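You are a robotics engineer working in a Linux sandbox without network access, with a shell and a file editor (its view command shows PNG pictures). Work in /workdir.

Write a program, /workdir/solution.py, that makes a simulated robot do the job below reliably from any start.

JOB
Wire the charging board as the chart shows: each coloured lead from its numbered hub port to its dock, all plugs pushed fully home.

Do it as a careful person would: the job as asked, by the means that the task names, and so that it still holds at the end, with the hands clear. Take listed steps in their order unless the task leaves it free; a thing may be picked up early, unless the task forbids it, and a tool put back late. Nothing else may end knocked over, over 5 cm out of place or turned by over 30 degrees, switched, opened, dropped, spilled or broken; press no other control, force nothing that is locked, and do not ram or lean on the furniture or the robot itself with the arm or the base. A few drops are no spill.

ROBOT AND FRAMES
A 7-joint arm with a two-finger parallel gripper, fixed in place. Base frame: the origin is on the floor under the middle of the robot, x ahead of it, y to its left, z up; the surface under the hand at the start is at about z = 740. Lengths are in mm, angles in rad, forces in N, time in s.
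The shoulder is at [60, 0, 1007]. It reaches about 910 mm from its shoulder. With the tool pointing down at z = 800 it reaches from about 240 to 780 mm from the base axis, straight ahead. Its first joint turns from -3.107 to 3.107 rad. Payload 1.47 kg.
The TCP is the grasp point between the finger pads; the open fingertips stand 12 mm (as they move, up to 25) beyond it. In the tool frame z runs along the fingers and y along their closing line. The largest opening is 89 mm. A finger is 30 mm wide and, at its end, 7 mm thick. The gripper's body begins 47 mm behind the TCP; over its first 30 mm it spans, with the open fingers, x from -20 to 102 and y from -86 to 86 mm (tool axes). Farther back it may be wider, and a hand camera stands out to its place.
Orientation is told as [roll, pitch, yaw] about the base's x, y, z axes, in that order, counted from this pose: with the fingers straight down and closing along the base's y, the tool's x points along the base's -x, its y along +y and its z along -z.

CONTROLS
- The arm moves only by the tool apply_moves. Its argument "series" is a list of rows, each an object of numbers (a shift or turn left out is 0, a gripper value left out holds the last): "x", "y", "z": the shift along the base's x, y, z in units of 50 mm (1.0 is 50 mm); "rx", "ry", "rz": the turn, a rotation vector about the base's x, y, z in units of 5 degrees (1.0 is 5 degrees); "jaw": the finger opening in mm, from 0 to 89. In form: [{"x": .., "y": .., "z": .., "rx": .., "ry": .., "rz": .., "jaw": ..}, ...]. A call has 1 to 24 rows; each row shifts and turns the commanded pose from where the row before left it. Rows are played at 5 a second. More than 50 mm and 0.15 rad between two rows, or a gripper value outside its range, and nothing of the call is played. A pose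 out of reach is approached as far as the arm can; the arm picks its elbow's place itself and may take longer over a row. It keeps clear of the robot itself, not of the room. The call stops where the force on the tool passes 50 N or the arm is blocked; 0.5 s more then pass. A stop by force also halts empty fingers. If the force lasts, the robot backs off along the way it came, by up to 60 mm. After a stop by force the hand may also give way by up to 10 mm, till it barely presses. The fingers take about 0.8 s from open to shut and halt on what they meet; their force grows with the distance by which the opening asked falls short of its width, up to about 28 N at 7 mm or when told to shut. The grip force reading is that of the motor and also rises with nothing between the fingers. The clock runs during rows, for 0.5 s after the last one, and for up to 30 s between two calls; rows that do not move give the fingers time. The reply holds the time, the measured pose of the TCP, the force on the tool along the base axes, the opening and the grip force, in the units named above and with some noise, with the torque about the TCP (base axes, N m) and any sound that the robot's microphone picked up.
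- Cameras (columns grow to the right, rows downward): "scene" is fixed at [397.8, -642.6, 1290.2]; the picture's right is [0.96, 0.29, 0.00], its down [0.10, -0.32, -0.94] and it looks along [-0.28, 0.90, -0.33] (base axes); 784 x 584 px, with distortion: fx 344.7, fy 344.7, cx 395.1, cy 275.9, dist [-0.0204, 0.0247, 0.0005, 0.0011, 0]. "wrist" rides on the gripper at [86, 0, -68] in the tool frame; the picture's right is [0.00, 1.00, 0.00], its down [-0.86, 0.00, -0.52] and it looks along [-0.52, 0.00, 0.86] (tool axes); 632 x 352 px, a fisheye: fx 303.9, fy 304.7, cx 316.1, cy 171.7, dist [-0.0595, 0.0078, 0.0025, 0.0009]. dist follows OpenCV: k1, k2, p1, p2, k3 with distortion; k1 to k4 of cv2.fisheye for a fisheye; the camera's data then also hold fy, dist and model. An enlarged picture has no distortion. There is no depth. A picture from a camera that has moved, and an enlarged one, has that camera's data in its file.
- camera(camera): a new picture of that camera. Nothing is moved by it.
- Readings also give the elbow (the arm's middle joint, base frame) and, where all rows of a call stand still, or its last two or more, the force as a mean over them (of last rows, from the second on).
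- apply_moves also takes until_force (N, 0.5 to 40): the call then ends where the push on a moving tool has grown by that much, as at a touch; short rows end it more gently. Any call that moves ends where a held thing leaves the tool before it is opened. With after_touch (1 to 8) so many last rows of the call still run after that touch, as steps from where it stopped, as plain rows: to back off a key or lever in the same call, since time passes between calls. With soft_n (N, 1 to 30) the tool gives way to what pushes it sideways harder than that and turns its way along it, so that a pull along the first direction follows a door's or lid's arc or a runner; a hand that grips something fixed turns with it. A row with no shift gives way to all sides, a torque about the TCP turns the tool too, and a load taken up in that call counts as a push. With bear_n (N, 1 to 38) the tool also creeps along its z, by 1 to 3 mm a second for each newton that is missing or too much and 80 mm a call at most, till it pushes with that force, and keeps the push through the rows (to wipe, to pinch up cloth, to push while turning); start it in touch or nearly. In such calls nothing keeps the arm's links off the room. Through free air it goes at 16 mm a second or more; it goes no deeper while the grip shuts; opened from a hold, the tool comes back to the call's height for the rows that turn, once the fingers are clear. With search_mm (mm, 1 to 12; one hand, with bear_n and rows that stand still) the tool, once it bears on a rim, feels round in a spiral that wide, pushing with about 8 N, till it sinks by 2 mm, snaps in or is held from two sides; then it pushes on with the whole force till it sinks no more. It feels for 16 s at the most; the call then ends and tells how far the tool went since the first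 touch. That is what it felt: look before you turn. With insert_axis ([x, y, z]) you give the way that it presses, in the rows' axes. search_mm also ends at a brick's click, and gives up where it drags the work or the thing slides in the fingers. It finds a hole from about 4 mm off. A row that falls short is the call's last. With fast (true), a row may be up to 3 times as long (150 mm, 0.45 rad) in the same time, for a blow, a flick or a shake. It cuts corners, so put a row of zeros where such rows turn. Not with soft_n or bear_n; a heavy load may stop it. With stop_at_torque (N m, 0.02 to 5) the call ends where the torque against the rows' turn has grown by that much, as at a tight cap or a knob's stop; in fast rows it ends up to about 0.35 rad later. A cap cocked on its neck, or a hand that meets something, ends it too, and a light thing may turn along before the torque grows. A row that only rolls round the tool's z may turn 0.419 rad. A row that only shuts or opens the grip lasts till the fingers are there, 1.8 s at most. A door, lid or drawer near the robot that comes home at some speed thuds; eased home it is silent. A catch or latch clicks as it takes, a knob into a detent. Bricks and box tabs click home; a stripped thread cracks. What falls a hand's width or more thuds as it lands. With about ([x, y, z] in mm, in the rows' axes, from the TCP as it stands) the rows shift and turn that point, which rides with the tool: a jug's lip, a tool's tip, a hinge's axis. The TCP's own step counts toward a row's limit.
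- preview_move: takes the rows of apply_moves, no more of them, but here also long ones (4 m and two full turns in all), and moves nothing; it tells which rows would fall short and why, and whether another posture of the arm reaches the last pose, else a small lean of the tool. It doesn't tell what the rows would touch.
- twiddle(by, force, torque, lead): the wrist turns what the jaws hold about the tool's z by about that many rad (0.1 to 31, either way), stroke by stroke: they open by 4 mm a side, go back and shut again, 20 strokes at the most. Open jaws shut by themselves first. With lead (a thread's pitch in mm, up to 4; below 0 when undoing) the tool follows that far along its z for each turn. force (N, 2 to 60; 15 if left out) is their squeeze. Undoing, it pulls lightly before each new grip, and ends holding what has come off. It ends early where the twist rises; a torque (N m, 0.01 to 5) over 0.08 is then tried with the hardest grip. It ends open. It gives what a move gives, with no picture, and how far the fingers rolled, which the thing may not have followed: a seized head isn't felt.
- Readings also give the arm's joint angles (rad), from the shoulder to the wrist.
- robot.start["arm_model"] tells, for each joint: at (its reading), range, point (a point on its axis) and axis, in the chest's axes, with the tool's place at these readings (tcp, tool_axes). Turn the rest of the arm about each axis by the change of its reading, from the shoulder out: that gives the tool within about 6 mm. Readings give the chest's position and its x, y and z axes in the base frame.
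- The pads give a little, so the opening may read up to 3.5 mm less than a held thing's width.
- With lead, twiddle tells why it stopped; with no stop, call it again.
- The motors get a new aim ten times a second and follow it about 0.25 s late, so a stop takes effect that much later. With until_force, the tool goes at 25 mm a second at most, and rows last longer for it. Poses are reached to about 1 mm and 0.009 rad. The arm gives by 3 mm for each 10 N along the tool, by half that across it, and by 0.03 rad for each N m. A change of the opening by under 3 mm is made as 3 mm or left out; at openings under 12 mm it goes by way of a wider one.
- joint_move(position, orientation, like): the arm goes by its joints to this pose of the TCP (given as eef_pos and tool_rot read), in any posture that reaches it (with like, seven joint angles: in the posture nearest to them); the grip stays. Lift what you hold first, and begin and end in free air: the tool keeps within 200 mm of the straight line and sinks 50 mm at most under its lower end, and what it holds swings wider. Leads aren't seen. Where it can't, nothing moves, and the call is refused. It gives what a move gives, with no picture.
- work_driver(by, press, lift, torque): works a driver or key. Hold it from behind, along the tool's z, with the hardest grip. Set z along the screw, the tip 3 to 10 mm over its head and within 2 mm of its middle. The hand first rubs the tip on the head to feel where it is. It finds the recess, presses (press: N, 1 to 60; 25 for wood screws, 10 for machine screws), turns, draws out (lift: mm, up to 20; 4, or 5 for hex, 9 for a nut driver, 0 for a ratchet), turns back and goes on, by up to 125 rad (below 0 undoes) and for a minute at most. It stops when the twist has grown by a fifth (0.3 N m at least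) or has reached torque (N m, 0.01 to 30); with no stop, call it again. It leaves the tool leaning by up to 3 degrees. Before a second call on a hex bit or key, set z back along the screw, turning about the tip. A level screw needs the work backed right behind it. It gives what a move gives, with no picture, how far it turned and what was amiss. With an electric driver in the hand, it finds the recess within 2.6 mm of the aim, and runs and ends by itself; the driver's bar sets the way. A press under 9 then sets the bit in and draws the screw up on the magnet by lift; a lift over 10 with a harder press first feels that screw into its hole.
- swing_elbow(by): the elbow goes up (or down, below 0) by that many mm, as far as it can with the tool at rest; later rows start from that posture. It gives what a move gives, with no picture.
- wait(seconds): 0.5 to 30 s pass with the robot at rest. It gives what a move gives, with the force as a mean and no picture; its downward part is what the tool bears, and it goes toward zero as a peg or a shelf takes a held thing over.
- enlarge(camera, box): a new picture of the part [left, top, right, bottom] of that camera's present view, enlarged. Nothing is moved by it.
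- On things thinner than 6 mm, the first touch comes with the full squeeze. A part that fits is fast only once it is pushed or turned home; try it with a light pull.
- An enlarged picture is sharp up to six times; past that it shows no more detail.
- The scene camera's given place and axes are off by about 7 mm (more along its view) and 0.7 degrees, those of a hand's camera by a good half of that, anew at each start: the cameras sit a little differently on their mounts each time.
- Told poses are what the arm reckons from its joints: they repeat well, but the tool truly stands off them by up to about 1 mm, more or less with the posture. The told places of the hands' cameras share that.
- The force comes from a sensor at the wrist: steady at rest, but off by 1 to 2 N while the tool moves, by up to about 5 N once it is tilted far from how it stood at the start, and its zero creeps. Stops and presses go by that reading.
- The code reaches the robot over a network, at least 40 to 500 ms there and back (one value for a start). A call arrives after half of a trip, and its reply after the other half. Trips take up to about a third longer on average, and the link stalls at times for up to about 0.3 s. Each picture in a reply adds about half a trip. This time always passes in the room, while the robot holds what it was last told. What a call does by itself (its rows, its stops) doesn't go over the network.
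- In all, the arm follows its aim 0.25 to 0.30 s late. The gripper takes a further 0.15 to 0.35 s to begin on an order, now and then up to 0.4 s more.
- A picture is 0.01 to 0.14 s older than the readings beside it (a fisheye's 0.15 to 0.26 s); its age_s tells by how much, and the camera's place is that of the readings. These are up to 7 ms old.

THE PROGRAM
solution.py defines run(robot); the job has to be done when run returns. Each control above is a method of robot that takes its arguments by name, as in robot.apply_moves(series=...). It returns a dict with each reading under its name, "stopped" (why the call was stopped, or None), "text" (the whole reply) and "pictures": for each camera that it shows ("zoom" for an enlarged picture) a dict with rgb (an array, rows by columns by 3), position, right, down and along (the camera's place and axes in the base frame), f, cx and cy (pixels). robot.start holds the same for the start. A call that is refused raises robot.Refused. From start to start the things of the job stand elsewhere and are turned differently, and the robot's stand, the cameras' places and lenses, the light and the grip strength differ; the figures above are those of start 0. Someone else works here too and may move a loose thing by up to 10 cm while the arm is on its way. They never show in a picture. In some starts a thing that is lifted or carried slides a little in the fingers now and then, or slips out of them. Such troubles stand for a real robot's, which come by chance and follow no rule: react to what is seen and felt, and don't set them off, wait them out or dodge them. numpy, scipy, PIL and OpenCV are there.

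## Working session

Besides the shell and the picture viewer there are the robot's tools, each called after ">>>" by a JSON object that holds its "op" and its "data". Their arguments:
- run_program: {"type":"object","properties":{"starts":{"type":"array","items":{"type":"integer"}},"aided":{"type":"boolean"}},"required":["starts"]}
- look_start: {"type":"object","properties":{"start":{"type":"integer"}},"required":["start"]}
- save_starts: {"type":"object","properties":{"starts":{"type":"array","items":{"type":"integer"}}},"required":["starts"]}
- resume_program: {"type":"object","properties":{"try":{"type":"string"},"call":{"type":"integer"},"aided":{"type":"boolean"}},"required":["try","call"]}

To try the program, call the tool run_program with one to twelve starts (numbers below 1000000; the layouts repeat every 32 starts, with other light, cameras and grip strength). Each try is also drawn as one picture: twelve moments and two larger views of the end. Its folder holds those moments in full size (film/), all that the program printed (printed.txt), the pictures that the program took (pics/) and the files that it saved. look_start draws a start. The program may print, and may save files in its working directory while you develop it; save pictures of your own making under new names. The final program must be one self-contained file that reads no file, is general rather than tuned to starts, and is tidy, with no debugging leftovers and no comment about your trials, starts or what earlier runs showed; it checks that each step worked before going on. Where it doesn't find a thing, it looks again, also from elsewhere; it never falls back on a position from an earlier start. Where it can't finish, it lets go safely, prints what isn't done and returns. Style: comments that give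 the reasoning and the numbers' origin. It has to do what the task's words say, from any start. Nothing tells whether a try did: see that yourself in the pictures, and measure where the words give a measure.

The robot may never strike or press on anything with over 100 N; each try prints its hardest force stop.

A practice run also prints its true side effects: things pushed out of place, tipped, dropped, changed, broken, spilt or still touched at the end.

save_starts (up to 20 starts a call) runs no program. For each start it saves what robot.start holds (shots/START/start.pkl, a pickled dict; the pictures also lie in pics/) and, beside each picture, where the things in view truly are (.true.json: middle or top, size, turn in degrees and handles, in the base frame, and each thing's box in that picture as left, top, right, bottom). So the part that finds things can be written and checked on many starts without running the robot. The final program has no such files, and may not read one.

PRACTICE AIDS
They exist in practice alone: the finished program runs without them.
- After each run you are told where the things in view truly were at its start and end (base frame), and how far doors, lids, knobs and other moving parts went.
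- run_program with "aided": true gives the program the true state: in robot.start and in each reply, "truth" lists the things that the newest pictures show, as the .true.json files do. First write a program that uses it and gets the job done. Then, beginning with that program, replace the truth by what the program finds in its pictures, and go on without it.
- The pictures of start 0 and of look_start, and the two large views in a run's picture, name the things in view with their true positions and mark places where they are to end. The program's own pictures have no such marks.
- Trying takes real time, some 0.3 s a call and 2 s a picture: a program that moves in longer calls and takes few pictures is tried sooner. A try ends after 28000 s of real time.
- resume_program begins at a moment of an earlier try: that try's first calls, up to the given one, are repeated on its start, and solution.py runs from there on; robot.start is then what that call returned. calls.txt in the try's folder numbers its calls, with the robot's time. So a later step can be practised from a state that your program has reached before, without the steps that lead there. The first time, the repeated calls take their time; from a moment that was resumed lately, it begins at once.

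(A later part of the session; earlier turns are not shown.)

>>> {"op": "run_program", "data": {"starts": [1000,1001,1002,1003,1004,1005,1006,1007,1008,1009,1010,1011]}}

```text
start 1000: the program ran to its end; ended at 1200 s after 507 calls; force stops 0; side effects: none; picture: runs/032_start1000/film.png
truly, at the start (base frame, mm): blue lead middle [406.0, 93.0, 743.0]; blue plug middle [315.0, 190.0, 745.0], turned 30.0 degrees; blue plug middle [367.0, 219.0, 745.0], turned 30.0 degrees; orange lead middle [251.0, 524.0, 743.0]; orange plug middle [311.0, 409.0, 745.0], turned -145.0 degrees; orange plug middle [360.0, 444.0, 746.0], turned -145.0 degrees; green lead middle [17.0, 469.0, 742.0]; green plug middle [122.0, 387.0, 745.0], turned -115.0 degrees; green plug middle [147.0, 440.0, 746.0], turned -115.0 degrees; red lead middle [457.0, 274.0, 743.0]; red plug middle [365.0, 369.0, 745.0], turned 31.0 degrees; red plug middle [417.0, 399.0, 745.0], turned 31.0 degrees; lash curler middle [553.0, 359.0, 864.0], turned -47.0 degrees; water flosser middle [642.0, 264.0, 907.0], turned -47.0 degrees; face brush middle [318.0, 605.0, 853.0], turned -47.0 degrees; wiring chart middle [603.0, 633.0, 873.0], turned -43.0 degrees
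truly, at the end (base frame, mm): blue lead middle [230.0, 429.0, 756.0]; blue plug middle [341.0, 476.0, 779.0], turned -48.0 degrees; blue plug middle [266.0, 556.0, 780.0], turned 133.0 degrees; orange lead middle [219.0, 498.0, 762.0]; orange plug middle [369.0, 447.0, 780.0], turned -48.0 degrees; orange plug middle [178.0, 651.0, 780.0], turned -46.0 degrees; green lead middle [450.0, 262.0, 769.0]; green plug middle [397.0, 418.0, 780.0], turned -46.0 degrees; green plug middle [588.0, 214.0, 780.0], turned 133.0 degrees; red lead middle [383.0, 270.0, 760.0]; red plug middle [424.0, 389.0, 780.0], turned -47.0 degrees; red plug middle [498.0, 307.0, 780.0], turned -47.0 degrees; travel toothbrush middle [232.0, 702.0, 915.0], turned -47.0 degrees; face brush middle [318.0, 605.0, 853.0], turned -47.0 degrees
Done: all plugs are home.

start 1001: the program ran to its end; ended at 1110 s after 507 calls; force stops 0; side effects: none; picture: runs/032_start1001/film.png
truly, at the start (base frame, mm): blue lead middle [488.0, 100.0, 743.0]; blue plug middle [366.0, 153.0, 745.0], turned 53.0 degrees; blue plug middle [403.0, 201.0, 745.0], turned 53.0 degrees; orange lead middle [156.0, 567.0, 743.0]; orange plug middle [247.0, 469.0, 745.0], turned -124.0 degrees; orange plug middle [281.0, 519.0, 746.0], turned -124.0 degrees; green lead middle [109.0, 407.0, 743.0]; green plug middle [214.0, 325.0, 745.0], turned -115.0 degrees; green plug middle [240.0, 379.0, 746.0], turned -115.0 degrees; red lead middle [483.0, 255.0, 743.0]; red plug middle [357.0, 284.0, 745.0], turned 70.0 degrees; red plug middle [379.0, 340.0, 745.0], turned 70.0 degrees; lash curler middle [533.0, 365.0, 864.0], turned -47.0 degrees; face brush middle [297.0, 610.0, 853.0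], turned -47.0 degrees; water flosser middle [622.0, 270.0, 907.0], turned -47.0 degrees; wiring chart middle [633.0, 562.0, 873.0], turned -53.0 degrees
truly, at the end (base frame, mm): blue lead middle [192.0, 450.0, 760.0]; blue plug middle [321.0, 482.0, 780.0], turned -47.0 degrees; blue plug middle [244.0, 561.0, 780.0], turned -46.0 degrees; orange lead middle [201.0, 510.0, 765.0]; orange plug middle [348.0, 452.0, 780.0], turned -47.0 degrees; orange plug middle [157.0, 656.0, 780.0], turned -46.0 degrees; green lead middle [394.0, 256.0, 765.0]; green plug middle [376.0, 423.0, 780.0], turned -46.0 degrees; green plug middle [567.0, 219.0, 780.0], turned -47.0 degrees; red lead middle [362.0, 281.0, 760.0]; red plug middle [403.0, 394.0, 780.0], turned -47.0 degrees; red plug middle [477.0, 313.0, 780.0], turned -47.0 degrees; water flosser middle [622.0, 270.0, 907.0], turned -47.0 degrees; lash curler middle [533.0, 365.0, 864.0], turned -47.0 degrees
Done: all plugs are home.

start 1002: the program ran to its end; ended at 1024 s after 459 calls; force stops 0; side effects: none; picture: runs/032_start1002/film.png
truly, at the start (base frame, mm): blue lead middle [498.0, 128.0, 743.0]; blue plug middle [393.0, 215.0, 745.0], turned 41.0 degrees; blue plug middle [443.0, 244.0, 745.0], turned 36.0 degrees; orange lead middle [191.0, 561.0, 743.0]; orange plug middle [279.0, 462.0, 745.0], turned -125.0 degrees; orange plug middle [314.0, 510.0, 746.0], turned -125.0 degrees; green lead middle [225.0, 418.0, 743.0]; green plug middle [330.0, 336.0, 745.0], turned -115.0 degrees; green plug middle [356.0, 390.0, 746.0], turned -115.0 degrees; red lead middle [544.0, 225.0, 743.0]; red plug middle [447.0, 314.0, 745.0], turned 35.0 degrees; red plug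 middle [496.0, 349.0, 745.0], turned 29.0 degrees; lash curler middle [581.0, 396.0, 864.0], turned -43.0 degrees; water flosser middle [676.0, 307.0, 907.0], turned -43.0 degrees
truly, at the end (base frame, mm): blue lead middle [260.0, 445.0, 755.0]; blue plug middle [362.0, 498.0, 780.0], turned -43.0 degrees; blue plug middle [281.0, 572.0, 780.0], turned 138.0 degrees; orange lead middle [227.0, 499.0, 762.0]; orange plug middle [391.0, 471.0, 780.0], turned -44.0 degrees; orange plug middle [187.0, 662.0, 780.0], turned 142.0 degrees; green lead middle [482.0, 289.0, 769.0]; green plug middle [421.0, 443.0, 780.0], turned -42.0 degrees; green plug middle [625.0, 253.0, 780.0], turned 137.0 degrees; red lead middle [416.0, 296.0, 760.0]; red plug middle [450.0, 416.0, 780.0], turned -43.0 degrees; red plug middle [529.0, 340.0, 780.0], turned -43.0 degrees; travel toothbrush middle [237.0, 717.0, 915.0], turned -43.0 degrees; face brush middle [330.0, 625.0, 853.0], turned -43.0 degrees
Done: all plugs are home.

start 1003: the program ran to its end; ended at 1206 s after 510 calls; force stops 0; side effects: none; picture: runs/032_start1003/film.png
truly, at the start (base frame, mm): blue lead middle [634.0, 137.0, 743.0]; blue plug middle [502.0, 162.0, 745.0], turned 65.0 degrees; blue plug middle [529.0, 216.0, 745.0], turned 65.0 degrees; orange lead middle [455.0, 447.0, 743.0]; orange plug middle [476.0, 317.0, 745.0], turned -159.0 degrees; orange plug middle [533.0, 337.0, 746.0], turned -159.0 degrees; green lead middle [273.0, 496.0, 743.0]; green plug middle [301.0, 365.0, 745.0], turned -155.0 degrees; green plug middle [355.0, 391.0, 746.0], turned -155.0 degrees; red lead middle [712.0, 124.0, 743.0]; red plug middle [602.0, 200.0, 745.0],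 turned 44.0 degrees; red plug middle [647.0, 238.0, 745.0], turned 42.0 degrees; face brush middle [516.0, 551.0, 853.0], turned -49.0 degrees; travel toothbrush middle [433.0, 651.0, 915.0], turned -49.0 degrees
truly, at the end (base frame, mm): blue lead middle [485.0, 427.0, 764.0]; blue plug middle [535.0, 422.0, 780.0], turned -49.0 degrees; blue plug middle [461.0, 504.0, 780.0], turned 131.0 degrees; orange lead middle [413.0, 448.0, 760.0]; orange plug middle [561.0, 392.0, 780.0], turned -49.0 degrees; orange plug middle [377.0, 602.0, 780.0], turned -49.0 degrees; green lead middle [638.0, 203.0, 771.0]; green plug middle [588.0, 361.0, 780.0], turned -48.0 degrees; green plug middle [772.0, 151.0, 780.0], turned 131.0 degrees; red lead middle [567.0, 217.0, 759.0]; red plug middle [614.0, 332.0, 780.0], turned -49.0 degrees; red plug middle [685.0, 248.0, 780.0], turned -49.0 degrees; travel toothbrush middle [433.0, 651.0, 915.0], turned -49.0 degrees; face brush middle [516.0, 551.0, 853.0], turned -49.0 degrees
the fingers met something 2 mm above the table
Done: all plugs are home.

start 1004: the program ran to its end; ended at 1064 s after 460 calls; force stops 0; side effects: none; picture: runs/032_start1004/film.png
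truly, at the start (base frame, mm): blue lead middle [317.0, 217.0, 743.0]; blue plug middle [217.0, 306.0, 745.0], turned 36.0 degrees; blue plug middle [267.0, 340.0, 745.0], turned 36.0 degrees; orange lead middle [148.0, 496.0, 743.0]; orange plug middle [223.0, 386.0, 745.0], turned -133.0 degrees; orange plug middle [264.0, 430.0, 746.0], turned -133.0 degrees; green lead middle [11.0, 434.0, 741.0]; green plug middle [133.0, 380.0, 745.0], turned -101.0 degrees; green plug middle [144.0, 438.0, 746.0], turned -101.0 degrees; red lead middle [527.0, 217.0, 743.0]; red plug middle [412.0, 284.0, 745.0], turned 47.0 degrees; red plug middle [454.0, 327.0, 745.0], turned 47.0 degrees; face brush middle [266.0, 625.0, 853.0], turned -44.0 degrees; travel toothbrush middle [175.0, 718.0, 915.0], turned -44.0 degrees
truly, at the end (base frame, mm): blue lead middle [166.0, 519.0, 761.0]; blue plug middle [295.0, 497.0, 780.0], turned -45.0 degrees; blue plug middle [215.0, 573.0, 780.0], turned 136.0 degrees; orange lead middle [167.0, 505.0, 760.0]; orange plug middle [324.0, 469.0, 780.0], turned -44.0 degrees; orange plug middle [123.0, 665.0, 780.0], turned -44.0 degrees; green lead middle [413.0, 287.0, 770.0]; green plug middle [353.0, 441.0, 780.0], turned -42.0 degrees; green plug middle [553.0, 247.0, 780.0], turned 136.0 degrees; red lead middle [346.0, 293.0, 760.0]; red plug middle [381.0, 413.0, 780.0], turned -44.0 degrees; red plug middle [459.0, 336.0, 780.0], turned -44.0 degrees; travel toothbrush middle [175.0, 718.0, 915.0], turned -44.0 degrees; face brush middle [266.0, 625.0, 853.0], turned -44.0 degrees
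Done: all plugs are home.

start 1005: the program ran to its end; ended at 1113 s after 463 calls; force stops 0; side effects: none; picture: runs/032_start1005/film.png
truly, at the start (base frame, mm): blue lead middle [512.0, 131.0, 743.0]; blue plug middle [379.0, 144.0, 745.0], turned 72.0 degrees; blue plug middle [399.0, 200.0, 745.0], turned 72.0 degrees; orange lead middle [312.0, 456.0, 743.0]; orange plug middle [373.0, 338.0, 745.0], turned -140.0 degrees; orange plug middle [419.0, 377.0, 746.0], turned -140.0 degrees; green lead middle [189.0, 372.0, 743.0]; green plug middle [283.0, 278.0, 745.0], turned -122.0 degrees; green plug middle [315.0, 328.0, 746.0], turned -122.0 degrees; red lead middle [594.0, 204.0, 743.0]; red plug middle [478.0, 252.0, 745.0], turned 65.0 degrees; red plug middle [504.0, 306.0, 745.0], turned 65.0 degrees; water flosser middle [705.0, 227.0, 907.0], turned -46.0 degrees; lash curler middle [614.0, 320.0, 864.0], turned -46.0 degrees
truly, at the end (base frame, mm): blue lead middle [289.0, 384.0, 757.0]; blue plug middle [400.0, 433.0, 780.0], turned -46.0 degrees; blue plug middle [322.0, 511.0, 780.0], turned 135.0 degrees; orange lead middle [278.0, 455.0, 763.0]; orange plug middle [428.0, 404.0, 780.0], turned -46.0 degrees; orange plug middle [233.0, 605.0, 780.0], turned -45.0 degrees; green lead middle [509.0, 217.0, 768.0]; green plug middle [456.0, 375.0, 780.0], turned -45.0 degrees; green plug middle [651.0, 175.0, 780.0], turned 134.0 degrees; red lead middle [437.0, 236.0, 759.0]; red plug middle [484.0, 347.0, 780.0], turned -46.0 degrees; red plug middle [560.0, 267.0, 780.0], turned -45.0 degrees; travel toothbrush middle [286.0, 657.0, 915.0], turned -46.0 degrees; face brush middle [374.0, 561.0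, 853.0], turned -46.0 degrees
Done: all plugs are home.

start 1006: the program ran to its end; ended at 1162 s after 456 calls; force stops 0; side effects: none; picture: runs/032_start1006/film.png
truly, at the start (base frame, mm): blue lead middle [359.0, 215.0, 743.0]; blue plug middle [274.0, 318.0, 745.0], turned 27.0 degrees; blue plug middle [328.0, 344.0, 745.0], turned 27.0 degrees; orange lead middle [270.0, 492.0, 744.0]; orange plug middle [353.0, 391.0, 745.0], turned -128.0 degrees; orange plug middle [391.0, 438.0, 746.0], turned -128.0 degrees; green lead middle [191.0, 596.0, 743.0]; green plug middle [245.0, 474.0, 745.0], turned -143.0 degrees; green plug middle [293.0, 509.0, 746.0], turned -143.0 degrees; red lead middle [476.0, 225.0, 743.0]; red plug middle [399.0, 334.0, 745.0], turned 22.0 degrees; red plug middle [455.0, 355.0, 745.0], turned 22.0 degrees; lash curler middle [618.0, 369.0, 864.0], turned -50.0 degrees; water flosser middle [702.0, 269.0, 907.0], turned -50.0 degrees
truly, at the end (base frame, mm): blue lead middle [289.0, 462.0, 757.0]; blue plug middle [413.0, 497.0, 780.0], turned -50.0 degrees; blue plug middle [342.0, 580.0, 780.0], turned 130.0 degrees; orange lead middle [293.0, 522.0, 759.0]; orange plug middle [439.0, 466.0, 780.0], turned -50.0 degrees; orange plug middle [259.0, 680.0, 780.0], turned -50.0 degrees; green lead middle [518.0, 255.0, 767.0]; green plug middle [465.0, 435.0, 780.0], turned -50.0 degrees; green plug middle [645.0, 221.0, 780.0], turned -51.0 degrees; red lead middle [437.0, 281.0, 771.0]; red plug middle [491.0, 405.0, 780.0], turned -49.0 degrees; red plug middle [560.0, 320.0, 780.0], turned 130.0 degrees; water flosser middle [702.0, 269.0, 907.0], turned -50.0 degrees; lash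 curler middle [618.0, 369.0, 864.0], turned -50.0 degrees
Done: all plugs are home.

start 1007: the program ran to its end; ended at 1111 s after 458 calls; force stops 0; side effects: none; picture: runs/032_start1007/film.png
truly, at the start (base frame, mm): blue lead middle [508.0, 93.0, 743.0]; blue plug middle [396.0, 164.0, 745.0], turned 45.0 degrees; blue plug middle [439.0, 206.0, 745.0], turned 45.0 degrees; orange lead middle [259.0, 410.0, 743.0]; orange plug middle [344.0, 301.0, 745.0], turned -99.0 degrees; orange plug middle [354.0, 360.0, 746.0], turned -99.0 degrees; green lead middle [146.0, 463.0, 743.0]; green plug middle [203.0, 342.0, 745.0], turned -142.0 degrees; green plug middle [250.0, 378.0, 746.0], turned -142.0 degrees; red lead middle [665.0, 178.0, 743.0]; red plug middle [546.0, 227.0, 745.0], turned 62.0 degrees; red plug middle [576.0, 280.0, 745.0], turned 62.0 degrees; face brush middle [381.0, 570.0, 853.0], turned -43.0 degrees; lash curler middle [632.0, 340.0, 864.0], turned -43.0 degrees; travel toothbrush middle [289.0, 662.0, 915.0], turned -43.0 degrees; water flosser middle [727.0, 251.0, 907.0], turned -43.0 degrees
truly, at the end (base frame, mm): blue lead middle [298.0, 391.0, 761.0]; blue plug middle [413.0, 443.0, 780.0], turned -44.0 degrees; blue plug middle [332.0, 517.0, 780.0], turned -43.0 degrees; orange lead middle [308.0, 506.0, 762.0]; orange plug middle [442.0, 416.0, 780.0], turned -44.0 degrees; orange plug middle [238.0, 607.0, 780.0], turned -43.0 degrees; green lead middle [533.0, 231.0, 768.0]; green plug middle [472.0, 388.0, 780.0], turned -42.0 degrees; green plug middle [676.0, 197.0, 780.0], turned 136.0 degrees; red lead middle [462.0, 244.0, 759.0]; red plug middle [501.0, 361.0, 780.0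], turned -43.0 degrees; red plug middle [580.0, 285.0, 780.0], turned -43.0 degrees; travel toothbrush middle [289.0, 662.0, 915.0], turned -43.0 degrees; face brush middle [381.0, 570.0, 853.0], turned -43.0 degrees
Done: all plugs are home.

start 1008: the program ran to its end; ended at 1130 s after 475 calls; force stops 0; side effects: none; picture: runs/032_start1008/film.png
truly, at the start (base frame, mm): blue lead middle [452.0, 16.0, 742.0]; blue plug middle [390.0, 134.0, 745.0], turned 15.0 degrees; blue plug middle [448.0, 148.0, 745.0], turned 15.0 degrees; orange lead middle [290.0, 509.0, 743.0]; orange plug middle [340.0, 397.0, 745.0], turned -156.0 degrees; orange plug middle [395.0, 422.0, 746.0], turned -156.0 degrees; green lead middle [337.0, 380.0, 743.0]; green plug middle [338.0, 246.0, 745.0], turned -167.0 degrees; green plug middle [396.0, 260.0, 746.0], turned -167.0 degrees; red lead middle [628.0, 165.0, 743.0]; red plug middle [513.0, 217.0, 745.0], turned 64.0 degrees; red plug middle [541.0, 271.0, 745.0], turned 64.0 degrees; lash curler middle [645.0, 283.0, 864.0], turned -47.0 degrees; water flosser middle [734.0, 189.0, 907.0], turned -47.0 degrees
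truly, at the end (base frame, mm): blue lead middle [313.0, 360.0, 755.0]; blue plug middle [432.0, 399.0, 780.0], turned -47.0 degrees; blue plug middle [355.0, 478.0, 780.0], turned 133.0 degrees; orange lead middle [309.0, 414.0, 767.0]; orange plug middle [459.0, 370.0, 780.0], turned -47.0 degrees; orange plug middle [267.0, 573.0, 780.0], turned -46.0 degrees; green lead middle [539.0, 182.0, 768.0]; green plug middle [487.0, 340.0, 780.0], turned -46.0 degrees; green plug middle [680.0, 138.0, 780.0], turned 133.0 degrees; red lead middle [467.0, 201.0, 759.0]; red plug middle [515.0, 312.0, 780.0], turned -46.0 degrees; red plug middle [590.0, 231.0, 780.0], turned -47.0 degrees; travel toothbrush middle [321.0, 624.0, 915.0], turned -47.0 degrees; face brush middle [408.0, 527.0, 853.0], turned -47.0 degrees
Done: all plugs are home.

start 1009: the program ran to its end; ended at 1374 s after 506 calls; force stops 0; side effects: none; picture: runs/032_start1009/film.png
truly, at the start (base frame, mm): blue lead middle [402.0, 96.0, 742.0]; blue plug middle [365.0, 224.0, 745.0], turned 3.0 degrees; blue plug middle [425.0, 226.0, 745.0], turned 3.0 degrees; orange lead middle [418.0, 408.0, 743.0]; orange plug middle [455.0, 293.0, 745.0], turned -166.0 degrees; orange plug middle [514.0, 306.0, 746.0], turned -166.0 degrees; green lead middle [127.0, 405.0, 741.0]; green plug middle [241.0, 335.0, 745.0], turned -109.0 degrees; green plug middle [260.0, 390.0, 746.0], turned -109.0 degrees; red lead middle [605.0, 113.0, 743.0]; red plug middle [519.0, 214.0, 745.0], turned 28.0 degrees; red plug middle [573.0, 241.0, 745.0], turned 28.0 degrees; lash curler middle [673.0, 228.0, 864.0], turned -52.0 degrees; water flosser middle [753.0, 125.0, 907.0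], turned -52.0 degrees
truly, at the end (base frame, mm): blue lead middle [357.0, 326.0, 756.0]; blue plug middle [472.0, 363.0, 780.0], turned -53.0 degrees; blue plug middle [403.0, 449.0, 780.0], turned 128.0 degrees; orange lead middle [352.0, 392.0, 762.0]; orange plug middle [496.0, 331.0, 780.0], turned -53.0 degrees; orange plug middle [325.0, 552.0, 780.0], turned -52.0 degrees; green lead middle [524.0, 135.0, 773.0]; green plug middle [521.0, 299.0, 780.0], turned 128.0 degrees; green plug middle [694.0, 80.0, 780.0], turned -53.0 degrees; red lead middle [490.0, 159.0, 759.0]; red plug middle [546.0, 268.0, 780.0], turned -52.0 degrees; red plug middle [613.0, 181.0, 780.0], turned -52.0 degrees; travel toothbrush middle [383.0, 598.0, 915.0], turned -52.0 degrees; face brush middle [460.0, 493.0, 853.0], turned -52.0 degrees
Done: all plugs are home.

start 1010: the program ran to its end; ended at 1080 s after 463 calls; force stops 0; side effects: none; picture: runs/032_start1010/film.png
truly, at the start (base frame, mm): blue lead middle [503.0, 145.0, 743.0]; blue plug middle [405.0, 235.0, 745.0], turned 35.0 degrees; blue plug middle [455.0, 268.0, 745.0], turned 35.0 degrees; orange lead middle [215.0, 701.0, 774.0]; orange plug middle [234.0, 587.0, 745.0], turned -164.0 degrees; orange plug middle [291.0, 603.0, 746.0], turned -164.0 degrees; green lead middle [218.0, 497.0, 743.0]; green plug middle [288.0, 383.0, 745.0], turned -135.0 degrees; green plug middle [331.0, 425.0, 746.0], turned -135.0 degrees; red lead middle [505.0, 377.0, 743.0]; red plug middle [382.0, 427.0, 745.0], turned 55.0 degrees; red plug middle [418.0, 476.0, 745.0], turned 55.0 degrees; lash curler middle [595.0, 433.0, 864.0], turned -43.0 degrees; water flosser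 middle [690.0, 345.0, 907.0], turned -43.0 degrees
truly, at the end (base frame, mm): blue lead middle [257.0, 485.0, 757.0]; blue plug middle [375.0, 535.0, 780.0], turned -43.0 degrees; blue plug middle [293.0, 608.0, 780.0], turned 138.0 degrees; orange lead middle [244.0, 550.0, 757.0]; orange plug middle [404.0, 508.0, 780.0], turned -44.0 degrees; orange plug middle [199.0, 698.0, 780.0], turned -47.0 degrees; green lead middle [465.0, 315.0, 767.0]; green plug middle [434.0, 480.0, 780.0], turned -42.0 degrees; green plug middle [639.0, 291.0, 780.0], turned -44.0 degrees; red lead middle [434.0, 333.0, 760.0]; red plug middle [463.0, 453.0, 780.0], turned -42.0 degrees; red plug middle [543.0, 377.0, 780.0], turned -43.0 degrees; water flosser middle [690.0, 345.0, 907.0], turned -43.0 degrees; lash curler middle [595.0, 433.0, 864.0], turned -43.0 degrees
Done: all plugs are home.

start 1011: the program ran to its end; ended at 1108 s after 481 calls; force stops 0; side effects: none; picture: runs/032_start1011/film.png
truly, at the start (base frame, mm): blue lead middle [652.0, 121.0, 743.0]; blue plug middle [560.0, 217.0, 745.0], turned 31.0 degrees; blue plug middle [613.0, 247.0, 745.0], turned 31.0 degrees; orange lead middle [332.0, 511.0, 743.0]; orange plug middle [444.0, 439.0, 745.0], turned -110.0 degrees; orange plug middle [465.0, 495.0, 746.0], turned -110.0 degrees; green lead middle [218.0, 432.0, 743.0]; green plug middle [323.0, 351.0, 745.0], turned -115.0 degrees; green plug middle [349.0, 405.0, 746.0], turned -115.0 degrees; red lead middle [589.0, 249.0, 743.0]; red plug middle [459.0, 291.0, 745.0], turned 53.0 degrees; red plug middle [496.0, 338.0, 745.0], turned 53.0 degrees; travel toothbrush middle [357.0, 715.0, 915.0], turned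 -45.0 degrees
truly, at the end (base frame, mm): blue lead middle [340.0, 504.0, 757.0]; blue plug middle [474.0, 492.0, 780.0], turned -46.0 degrees; blue plug middle [395.0, 569.0, 780.0], turned -45.0 degrees; orange lead middle [348.0, 505.0, 765.0]; orange plug middle [502.0, 464.0, 780.0], turned -46.0 degrees; orange plug middle [305.0, 662.0, 780.0], turned -44.0 degrees; green lead middle [588.0, 279.0, 769.0]; green plug middle [530.0, 435.0, 780.0], turned -44.0 degrees; green plug middle [728.0, 237.0, 780.0], turned 135.0 degrees; red lead middle [522.0, 284.0, 760.0]; red plug middle [558.0, 407.0, 779.0], turned -46.0 degrees; red plug middle [635.0, 328.0, 780.0], turned -45.0 degrees; travel toothbrush middle [357.0, 715.0, 915.0], turned -45.0 degrees; face brush middle [447.0, 620.0, 853.0], turned -45.0 degrees
Done: all plugs are home.
```

>>> {"op": "run_program", "data": {"starts": [1012,1013,1014,1015,1016,1017,1018,1019,1020,1021]}}

```text
start 1012: the program ran to its end; ended at 1171 s after 460 calls; force stops 0; side effects: none; picture: runs/033_start1012/film.png
truly, at the start (base frame, mm): blue lead middle [565.0, 201.0, 743.0]; blue plug middle [445.0, 258.0, 745.0], turned 52.0 degrees; blue plug middle [483.0, 305.0, 745.0], turned 52.0 degrees; orange lead middle [191.0, 653.0, 744.0]; orange plug middle [239.0, 547.0, 745.0], turned -163.0 degrees; orange plug middle [296.0, 564.0, 746.0], turned -163.0 degrees; green lead middle [134.0, 585.0, 743.0]; green plug middle [148.0, 453.0, 745.0], turned -161.0 degrees; green plug middle [205.0, 472.0, 746.0], turned -161.0 degrees; red lead middle [402.0, 257.0, 744.0]; red plug middle [296.0, 336.0, 745.0], turned 39.0 degrees; red plug middle [343.0, 373.0, 745.0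], turned 39.0 degrees; lash curler middle [564.0, 422.0, 864.0], turned -44.0 degrees; water flosser middle [657.0, 332.0, 907.0], turned -44.0 degrees; face brush middle [318.0, 657.0, 853.0], turned -44.0 degrees
truly, at the end (base frame, mm): blue lead middle [236.0, 487.0, 756.0]; blue plug middle [347.0, 530.0, 780.0], turned -44.0 degrees; blue plug middle [267.0, 606.0, 780.0], turned -44.0 degrees; orange lead middle [229.0, 543.0, 760.0]; orange plug middle [375.0, 502.0, 780.0], turned -45.0 degrees; orange plug middle [176.0, 698.0, 780.0], turned -44.0 degrees; green lead middle [467.0, 321.0, 770.0]; green plug middle [404.0, 474.0, 780.0], turned -43.0 degrees; green plug middle [605.0, 279.0, 780.0], turned 135.0 degrees; red lead middle [401.0, 331.0, 763.0]; red plug middle [433.0, 446.0, 779.0], turned -44.0 degrees; red plug middle [511.0, 368.0, 780.0], turned -44.0 degrees; water flosser middle [657.0, 332.0, 907.0], turned -44.0 degrees; lash curler middle [564.0, 422.0, 864.0], turned -44.0 degrees
Done: all plugs are home.

start 1013: the program ran to its end; ended at 1128 s after 505 calls; force stops 0; side effects: none; picture: runs/033_start1013/film.png
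truly, at the start (base frame, mm): blue lead middle [391.0, 189.0, 743.0]; blue plug middle [264.0, 228.0, 745.0], turned 60.0 degrees; blue plug middle [294.0, 279.0, 745.0], turned 53.0 degrees; orange lead middle [218.0, 559.0, 743.0]; orange plug middle [233.0, 430.0, 745.0], turned -166.0 degrees; orange plug middle [291.0, 445.0, 746.0], turned -166.0 degrees; green lead middle [79.0, 465.0, 743.0]; green plug middle [154.0, 355.0, 745.0], turned -133.0 degrees; green plug middle [195.0, 399.0, 746.0], turned -133.0 degrees; red lead middle [358.0, 253.0, 744.0]; red plug middle [274.0, 355.0, 745.0], turned 30.0 degrees; red plug middle [327.0, 382.0, 745.0], turned 28.0 degrees; face brush middle [316.0, 612.0, 853.0], turned -50.0 degrees; travel toothbrush middle [235.0, 714.0, 915.0], turned -50.0 degrees
truly, at the end (base frame, mm): blue lead middle [199.0, 506.0, 755.0]; blue plug middle [331.0, 482.0, 780.0], turned -51.0 degrees; blue plug middle [260.0, 565.0, 780.0], turned -50.0 degrees; orange lead middle [208.0, 507.0, 766.0]; orange plug middle [357.0, 451.0, 780.0], turned -51.0 degrees; orange plug middle [178.0, 666.0, 780.0], turned -50.0 degrees; green lead middle [394.0, 253.0, 767.0]; green plug middle [383.0, 420.0, 780.0], turned -50.0 degrees; green plug middle [562.0, 205.0, 780.0], turned -51.0 degrees; red lead middle [364.0, 275.0, 762.0]; red plug middle [408.0, 390.0, 780.0], turned -50.0 degrees; red plug middle [478.0, 304.0, 780.0], turned -50.0 degrees; water flosser middle [619.0, 253.0, 907.0], turned -50.0 degrees; lash curler middle [536.0, 353.0, 864.0], turned -50.0 degrees
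Done: all plugs are home.

start 1014: the program ran to its end; ended at 1121 s after 501 calls; force stops 0; side effects: none; picture: runs/033_start1014/film.png
truly, at the start (base frame, mm): blue lead middle [607.0, 84.0, 744.0]; blue plug middle [510.0, 175.0, 745.0], turned 34.0 degrees; blue plug middle [560.0, 208.0, 745.0], turned 34.0 degrees; orange lead middle [333.0, 523.0, 743.0]; orange plug middle [417.0, 420.0, 745.0], turned -128.0 degrees; orange plug middle [454.0, 467.0, 746.0], turned -128.0 degrees; green lead middle [196.0, 541.0, 743.0]; green plug middle [208.0, 408.0, 745.0], turned -162.0 degrees; green plug middle [265.0, 426.0, 746.0], turned -162.0 degrees; red lead middle [605.0, 187.0, 767.0]; red plug middle [534.0, 278.0, 745.0], turned 26.0 degrees; red plug middle [588.0, 303.0, 745.0], turned 26.0 degrees; lash curler middle [637.0, 359.0, 864.0], turned -50.0 degrees; water flosser middle [721.0, 260.0, 907.0], turned -50.0 degrees; face brush middle [413.0, 615.0, 853.0], turned -50.0 degrees
truly, at the end (base frame, mm): blue lead middle [314.0, 441.0, 763.0]; blue plug middle [431.0, 486.0, 780.0], turned -49.0 degrees; blue plug middle [359.0, 568.0, 780.0], turned -49.0 degrees; orange lead middle [288.0, 497.0, 757.0]; orange plug middle [456.0, 455.0, 780.0], turned -51.0 degrees; orange plug middle [275.0, 668.0, 780.0], turned 131.0 degrees; green lead middle [543.0, 251.0, 767.0]; green plug middle [483.0, 425.0, 780.0], turned -49.0 degrees; green plug middle [665.0, 212.0, 780.0], turned -49.0 degrees; red lead middle [477.0, 278.0, 770.0]; red plug middle [509.0, 394.0, 780.0], turned -50.0 degrees; red plug middle [579.0, 310.0, 780.0], turned -50.0 degrees; travel toothbrush middle [332.0, 717.0,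 915.0], turned -50.0 degrees; face brush middle [413.0, 615.0, 853.0], turned -50.0 degrees
Done: all plugs are home.

start 1015: the program ran to its end; ended at 1237 s after 500 calls; force stops 0; side effects: none; picture: runs/033_start1015/film.png
truly, at the start (base frame, mm): blue lead middle [365.0, 178.0, 743.0]; blue plug middle [278.0, 279.0, 745.0], turned 28.0 degrees; blue plug middle [331.0, 306.0, 745.0], turned 28.0 degrees; orange lead middle [157.0, 668.0, 744.0]; orange plug middle [237.0, 576.0, 745.0], turned -126.0 degrees; orange plug middle [273.0, 591.0, 746.0], turned -133.0 degrees; green lead middle [148.0, 547.0, 743.0]; green plug middle [142.0, 412.0, 745.0], turned -170.0 degrees; green plug middle [200.0, 424.0, 746.0], turned -170.0 degrees; red lead middle [419.0, 368.0, 743.0]; red plug middle [298.0, 422.0, 745.0], turned 53.0 degrees; red plug middle [335.0, 469.0, 745.0], turned 53.0 degrees; face brush middle [302.0, 651.0, 853.0], turned -44.0 degrees; travel toothbrush middle [210.0, 743.0, 915.0], turned -44.0 degrees
truly, at the end (base frame, mm): blue lead middle [224.0, 471.0, 756.0]; blue plug middle [332.0, 524.0, 780.0], turned -44.0 degrees; blue plug middle [252.0, 599.0, 780.0], turned 136.0 degrees; orange lead middle [210.0, 542.0, 763.0]; orange plug middle [361.0, 496.0, 780.0], turned -44.0 degrees; orange plug middle [159.0, 689.0, 780.0], turned -43.0 degrees; green lead middle [455.0, 316.0, 769.0]; green plug middle [391.0, 468.0, 780.0], turned -42.0 degrees; green plug middle [593.0, 275.0, 780.0], turned 136.0 degrees; red lead middle [376.0, 331.0, 758.0]; red plug middle [420.0, 440.0, 780.0], turned -44.0 degrees; red plug middle [498.0, 364.0, 780.0], turned -44.0 degrees; water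 flosser middle [645.0, 329.0, 907.0], turned -44.0 degrees; lash curler middle [551.0, 419.0, 864.0], turned -44.0 degrees
Done: all plugs are home.

start 1016: the program ran to its end; ended at 1022 s after 465 calls; force stops 0; side effects: none; picture: runs/033_start1016/film.png
truly, at the start (base frame, mm): blue lead middle [428.0, 186.0, 743.0]; blue plug middle [298.0, 215.0, 745.0], turned 65.0 degrees; blue plug middle [325.0, 269.0, 745.0], turned 65.0 degrees; orange lead middle [105.0, 539.0, 743.0]; orange plug middle [212.0, 460.0, 745.0], turned -113.0 degrees; orange plug middle [236.0, 515.0, 746.0], turned -113.0 degrees; green lead middle [79.0, 315.0, 738.0]; green plug middle [208.0, 281.0, 745.0], turned -92.0 degrees; green plug middle [210.0, 340.0, 746.0], turned -92.0 degrees; red lead middle [399.0, 244.0, 744.0]; red plug middle [293.0, 334.0, 745.0], turned 16.0 degrees; red plug middle [351.0, 349.0, 745.0], turned 16.0 degrees; water flosser middle [591.0, 334.0, 907.0], turned -39.0 degrees; lash curler middle [491.0, 416.0, 864.0], turned -39.0 degrees
truly, at the end (base frame, mm): blue lead middle [157.0, 446.0, 756.0]; blue plug middle [265.0, 504.0, 780.0], turned -40.0 degrees; blue plug middle [179.0, 572.0, 780.0], turned 141.0 degrees; orange lead middle [140.0, 511.0, 762.0]; orange plug middle [296.0, 478.0, 780.0], turned -40.0 degrees; orange plug middle [79.0, 655.0, 780.0], turned -39.0 degrees; green lead middle [433.0, 319.0, 765.0]; green plug middle [327.0, 453.0, 780.0], turned -39.0 degrees; green plug middle [544.0, 276.0, 780.0], turned -39.0 degrees; red lead middle [358.0, 295.0, 761.0]; red plug middle [358.0, 427.0, 780.0], turned -38.0 degrees; red plug middle [442.0, 357.0, 780.0], turned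 -41.0 degrees; travel toothbrush middle [126.0, 713.0, 915.0], turned -39.0 degrees; face brush middle [225.0, 628.0, 853.0], turned -39.0 degrees
Done: all plugs are home.

start 1017: the program ran to its end; ended at 1428 s after 627 calls; force stops 0; side effects: none; picture: runs/033_start1017/film.png
truly, at the start (base frame, mm): blue lead middle [514.0, 5.0, 743.0]; blue plug middle [412.0, 91.0, 745.0], turned 37.0 degrees; blue plug middle [461.0, 126.0, 745.0], turned 37.0 degrees; orange lead middle [264.0, 388.0, 743.0]; orange plug middle [391.0, 367.0, 745.0], turned -88.0 degrees; orange plug middle [396.0, 395.0, 746.0], turned -97.0 degrees; green lead middle [247.0, 329.0, 743.0]; green plug middle [324.0, 218.0, 745.0], turned -132.0 degrees; green plug middle [361.0, 263.0, 746.0], turned -134.0 degrees; red lead middle [594.0, 183.0, 743.0]; red plug middle [475.0, 244.0, 745.0], turned 50.0 degrees; red plug middle [515.0, 289.0, 745.0], turned 50.0 degrees; lash curler middle [607.0, 305.0, 864.0], turned -42.0 degrees; water flosser middle [703.0, 218.0, 907.0], turned -42.0 degrees; face brush middle [354.0, 532.0, 853.0], turned -42.0 degrees
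truly, at the end (base frame, mm): blue lead middle [261.0, 364.0, 760.0]; blue plug middle [386.0, 406.0, 780.0], turned -44.0 degrees; blue plug middle [305.0, 479.0, 779.0], turned -42.0 degrees; orange lead middle [266.0, 424.0, 765.0]; orange plug middle [416.0, 378.0, 780.0], turned -43.0 degrees; orange plug middle [210.0, 568.0, 780.0], turned -42.0 degrees; green lead middle [485.0, 189.0, 770.0]; green plug middle [446.0, 351.0, 780.0], turned -42.0 degrees; green plug middle [653.0, 163.0, 780.0], turned -43.0 degrees; red lead middle [486.0, 196.0, 763.0]; red plug middle [475.0, 325.0, 780.0], turned -42.0 degrees; red plug middle [556.0, 249.0, 780.0], turned -43.0 degrees; water flosser middle [703.0, 218.0, 907.0], turned -42.0 degrees; lash curler middle [607.0, 305.0, 864.0], turned -42.0 degrees
the red plug for the lash curler is not where it was seen
the fingers met something 5 mm above the table
Done: all plugs are home.

start 1018: the program ran to its end; ended at 1172 s after 483 calls; force stops 0; side effects: none; picture: runs/033_start1018/film.png
truly, at the start (base frame, mm): blue lead middle [367.0, 311.0, 743.0]; blue plug middle [236.0, 334.0, 745.0], turned 67.0 degrees; blue plug middle [260.0, 389.0, 745.0], turned 67.0 degrees; orange lead middle [203.0, 606.0, 743.0]; orange plug middle [244.0, 479.0, 745.0], turned -149.0 degrees; orange plug middle [296.0, 509.0, 746.0], turned -149.0 degrees; green lead middle [33.0, 627.0, 743.0]; green plug middle [108.0, 516.0, 745.0], turned -133.0 degrees; green plug middle [149.0, 560.0, 746.0], turned -133.0 degrees; red lead middle [556.0, 267.0, 743.0]; red plug middle [445.0, 340.0, 745.0], turned 43.0 degrees; red plug middle [489.0, 381.0, 745.0], turned 43.0 degrees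; face brush middle [298.0, 676.0, 853.0], turned -44.0 degrees
truly, at the end (base frame, mm): blue lead middle [193.0, 560.0, 755.0]; blue plug middle [327.0, 549.0, 780.0], turned -45.0 degrees; blue plug middle [248.0, 625.0, 780.0], turned -44.0 degrees; orange lead middle [202.0, 563.0, 766.0]; orange plug middle [355.0, 521.0, 780.0], turned -45.0 degrees; orange plug middle [156.0, 717.0, 780.0], turned -44.0 degrees; green lead middle [443.0, 338.0, 767.0]; green plug middle [384.0, 492.0, 780.0], turned -44.0 degrees; green plug middle [584.0, 297.0, 780.0], turned 135.0 degrees; red lead middle [373.0, 353.0, 760.0]; red plug middle [413.0, 464.0, 780.0], turned -45.0 degrees; red plug middle [490.0, 386.0, 780.0], turned -44.0 degrees; water flosser middle [636.0, 349.0, 907.0], turned -44.0 degrees; lash curler middle [544.0, 441.0, 864.0], turned -44.0 degrees
Done: all plugs are home.

start 1019: the program ran to its end; ended at 1023 s after 461 calls; force stops 0; side effects: none; picture: runs/033_start1019/film.png
truly, at the start (base frame, mm): blue lead middle [558.0, -64.0, 743.0]; blue plug middle [472.0, 38.0, 745.0], turned 27.0 degrees; blue plug middle [526.0, 65.0, 745.0], turned 27.0 degrees; orange lead middle [350.0, 382.0, 743.0]; orange plug middle [431.0, 276.0, 745.0], turned -129.0 degrees; orange plug middle [469.0, 322.0, 746.0], turned -129.0 degrees; green lead middle [254.0, 267.0, 743.0]; green plug middle [333.0, 159.0, 745.0], turned -131.0 degrees; green plug middle [372.0, 205.0, 746.0], turned -131.0 degrees; red lead middle [613.0, 127.0, 743.0]; red plug middle [493.0, 168.0, 745.0], turned 68.0 degrees; red plug middle [517.0, 223.0, 745.0], turned 68.0 degrees
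truly, at the end (base frame, mm): blue lead middle [370.0, 313.0, 781.0]; blue plug middle [481.0, 347.0, 780.0], turned 128.0 degrees; blue plug middle [412.0, 433.0, 780.0], turned -51.0 degrees; orange lead middle [344.0, 365.0, 757.0]; orange plug middle [506.0, 316.0, 780.0], turned -53.0 degrees; orange plug middle [333.0, 536.0, 780.0], turned 132.0 degrees; green lead middle [571.0, 122.0, 771.0]; green plug middle [531.0, 284.0, 780.0], turned -51.0 degrees; green plug middle [704.0, 64.0, 780.0], turned 128.0 degrees; red lead middle [497.0, 147.0, 759.0]; red plug middle [555.0, 253.0, 780.0], turned -52.0 degrees; red plug middle [622.0, 165.0, 780.0], turned -52.0 degrees; travel toothbrush middle [392.0, 582.0, 915.0], turned -52.0 degrees; face brush middle [469.0, 478.0, 853.0], turned -52.0 degrees
Done: all plugs are home.

start 1020: the program ran to its end; ended at 1208 s after 488 calls; force stops 0; side effects: none; picture: runs/033_start1020/film.png
truly, at the start (base frame, mm): blue lead middle [533.0, 216.0, 743.0]; blue plug middle [396.0, 230.0, 745.0], turned 78.0 degrees; blue plug middle [422.0, 269.0, 745.0], turned 78.0 degrees; orange lead middle [155.0, 467.0, 743.0]; orange plug middle [272.0, 402.0, 745.0], turned -106.0 degrees; orange plug middle [288.0, 460.0, 746.0], turned -106.0 degrees; green lead middle [-19.0, 560.0, 743.0]; green plug middle [87.0, 478.0, 745.0], turned -115.0 degrees; green plug middle [112.0, 533.0, 746.0], turned -115.0 degrees; red lead middle [502.0, 323.0, 743.0]; red plug middle [375.0, 353.0, 745.0], turned 63.0 degrees; red plug middle [399.0, 408.0, 745.0], turned 63.0 degrees; water flosser middle [622.0, 375.0, 907.0], turned -42.0 degrees
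truly, at the end (base frame, mm): blue lead middle [183.0, 513.0, 757.0]; blue plug middle [304.0, 559.0, 780.0], turned -43.0 degrees; blue plug middle [221.0, 632.0, 780.0], turned -41.0 degrees; orange lead middle [175.0, 571.0, 764.0]; orange plug middle [334.0, 533.0, 780.0], turned -42.0 degrees; orange plug middle [125.0, 719.0, 779.0], turned -42.0 degrees; green lead middle [406.0, 345.0, 770.0]; green plug middle [364.0, 506.0, 780.0], turned -42.0 degrees; green plug middle [573.0, 320.0, 780.0], turned -43.0 degrees; red lead middle [361.0, 361.0, 760.0]; red plug middle [394.0, 479.0, 780.0], turned -42.0 degrees; red plug middle [475.0, 405.0, 780.0], turned -42.0 degrees; water flosser middle [622.0, 375.0, 907.0], turned -42.0 degrees; lash curler middle [525.0, 462.0, 864.0], turned -42.0 degrees
Done: all plugs are home.

start 1021: the program ran to its end; ended at 1088 s after 483 calls; force stops 0; side effects: none; picture: runs/033_start1021/film.png
truly, at the start (base frame, mm): blue lead middle [512.0, 209.0, 743.0]; blue plug middle [386.0, 253.0, 745.0], turned 58.0 degrees; blue plug middle [420.0, 303.0, 746.0], turned 58.0 degrees; orange lead middle [165.0, 523.0, 743.0]; orange plug middle [255.0, 417.0, 745.0], turned -105.0 degrees; orange plug middle [271.0, 475.0, 746.0], turned -105.0 degrees; green lead middle [-5.0, 493.0, 739.0]; green plug middle [123.0, 456.0, 745.0], turned -93.0 degrees; green plug middle [127.0, 515.0, 746.0], turned -93.0 degrees; red lead middle [446.0, 356.0, 743.0]; red plug middle [357.0, 455.0, 745.0], turned 29.0 degrees; red plug middle [410.0, 483.0, 745.0], turned 29.0 degrees; face brush middle [262.0, 702.0, 853.0], turned -39.0 degrees; travel toothbrush middle [163.0, 787.0, 915.0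], turned -39.0 degrees; lash curler middle [528.0, 490.0, 864.0], turned -39.0 degrees
truly, at the end (base frame, mm): blue lead middle [170.0, 572.0, 760.0]; blue plug middle [302.0, 578.0, 780.0], turned -40.0 degrees; blue plug middle [216.0, 646.0, 780.0], turned -39.0 degrees; orange lead middle [169.0, 580.0, 759.0]; orange plug middle [333.0, 552.0, 780.0], turned -39.0 degrees; orange plug middle [116.0, 729.0, 780.0], turned -38.0 degrees; green lead middle [438.0, 381.0, 768.0]; green plug middle [365.0, 527.0, 780.0], turned -38.0 degrees; green plug middle [582.0, 351.0, 779.0], turned 141.0 degrees; red lead middle [368.0, 381.0, 759.0]; red plug middle [395.0, 502.0, 780.0], turned -39.0 degrees; red plug middle [480.0, 432.0, 780.0], turned -39.0 degrees; travel toothbrush middle [163.0, 787.0, 915.0], turned -39.0 degrees; face brush middle [262.0, 702.0, 853.0], turned -39.0 degrees
Done: all plugs are home.
```

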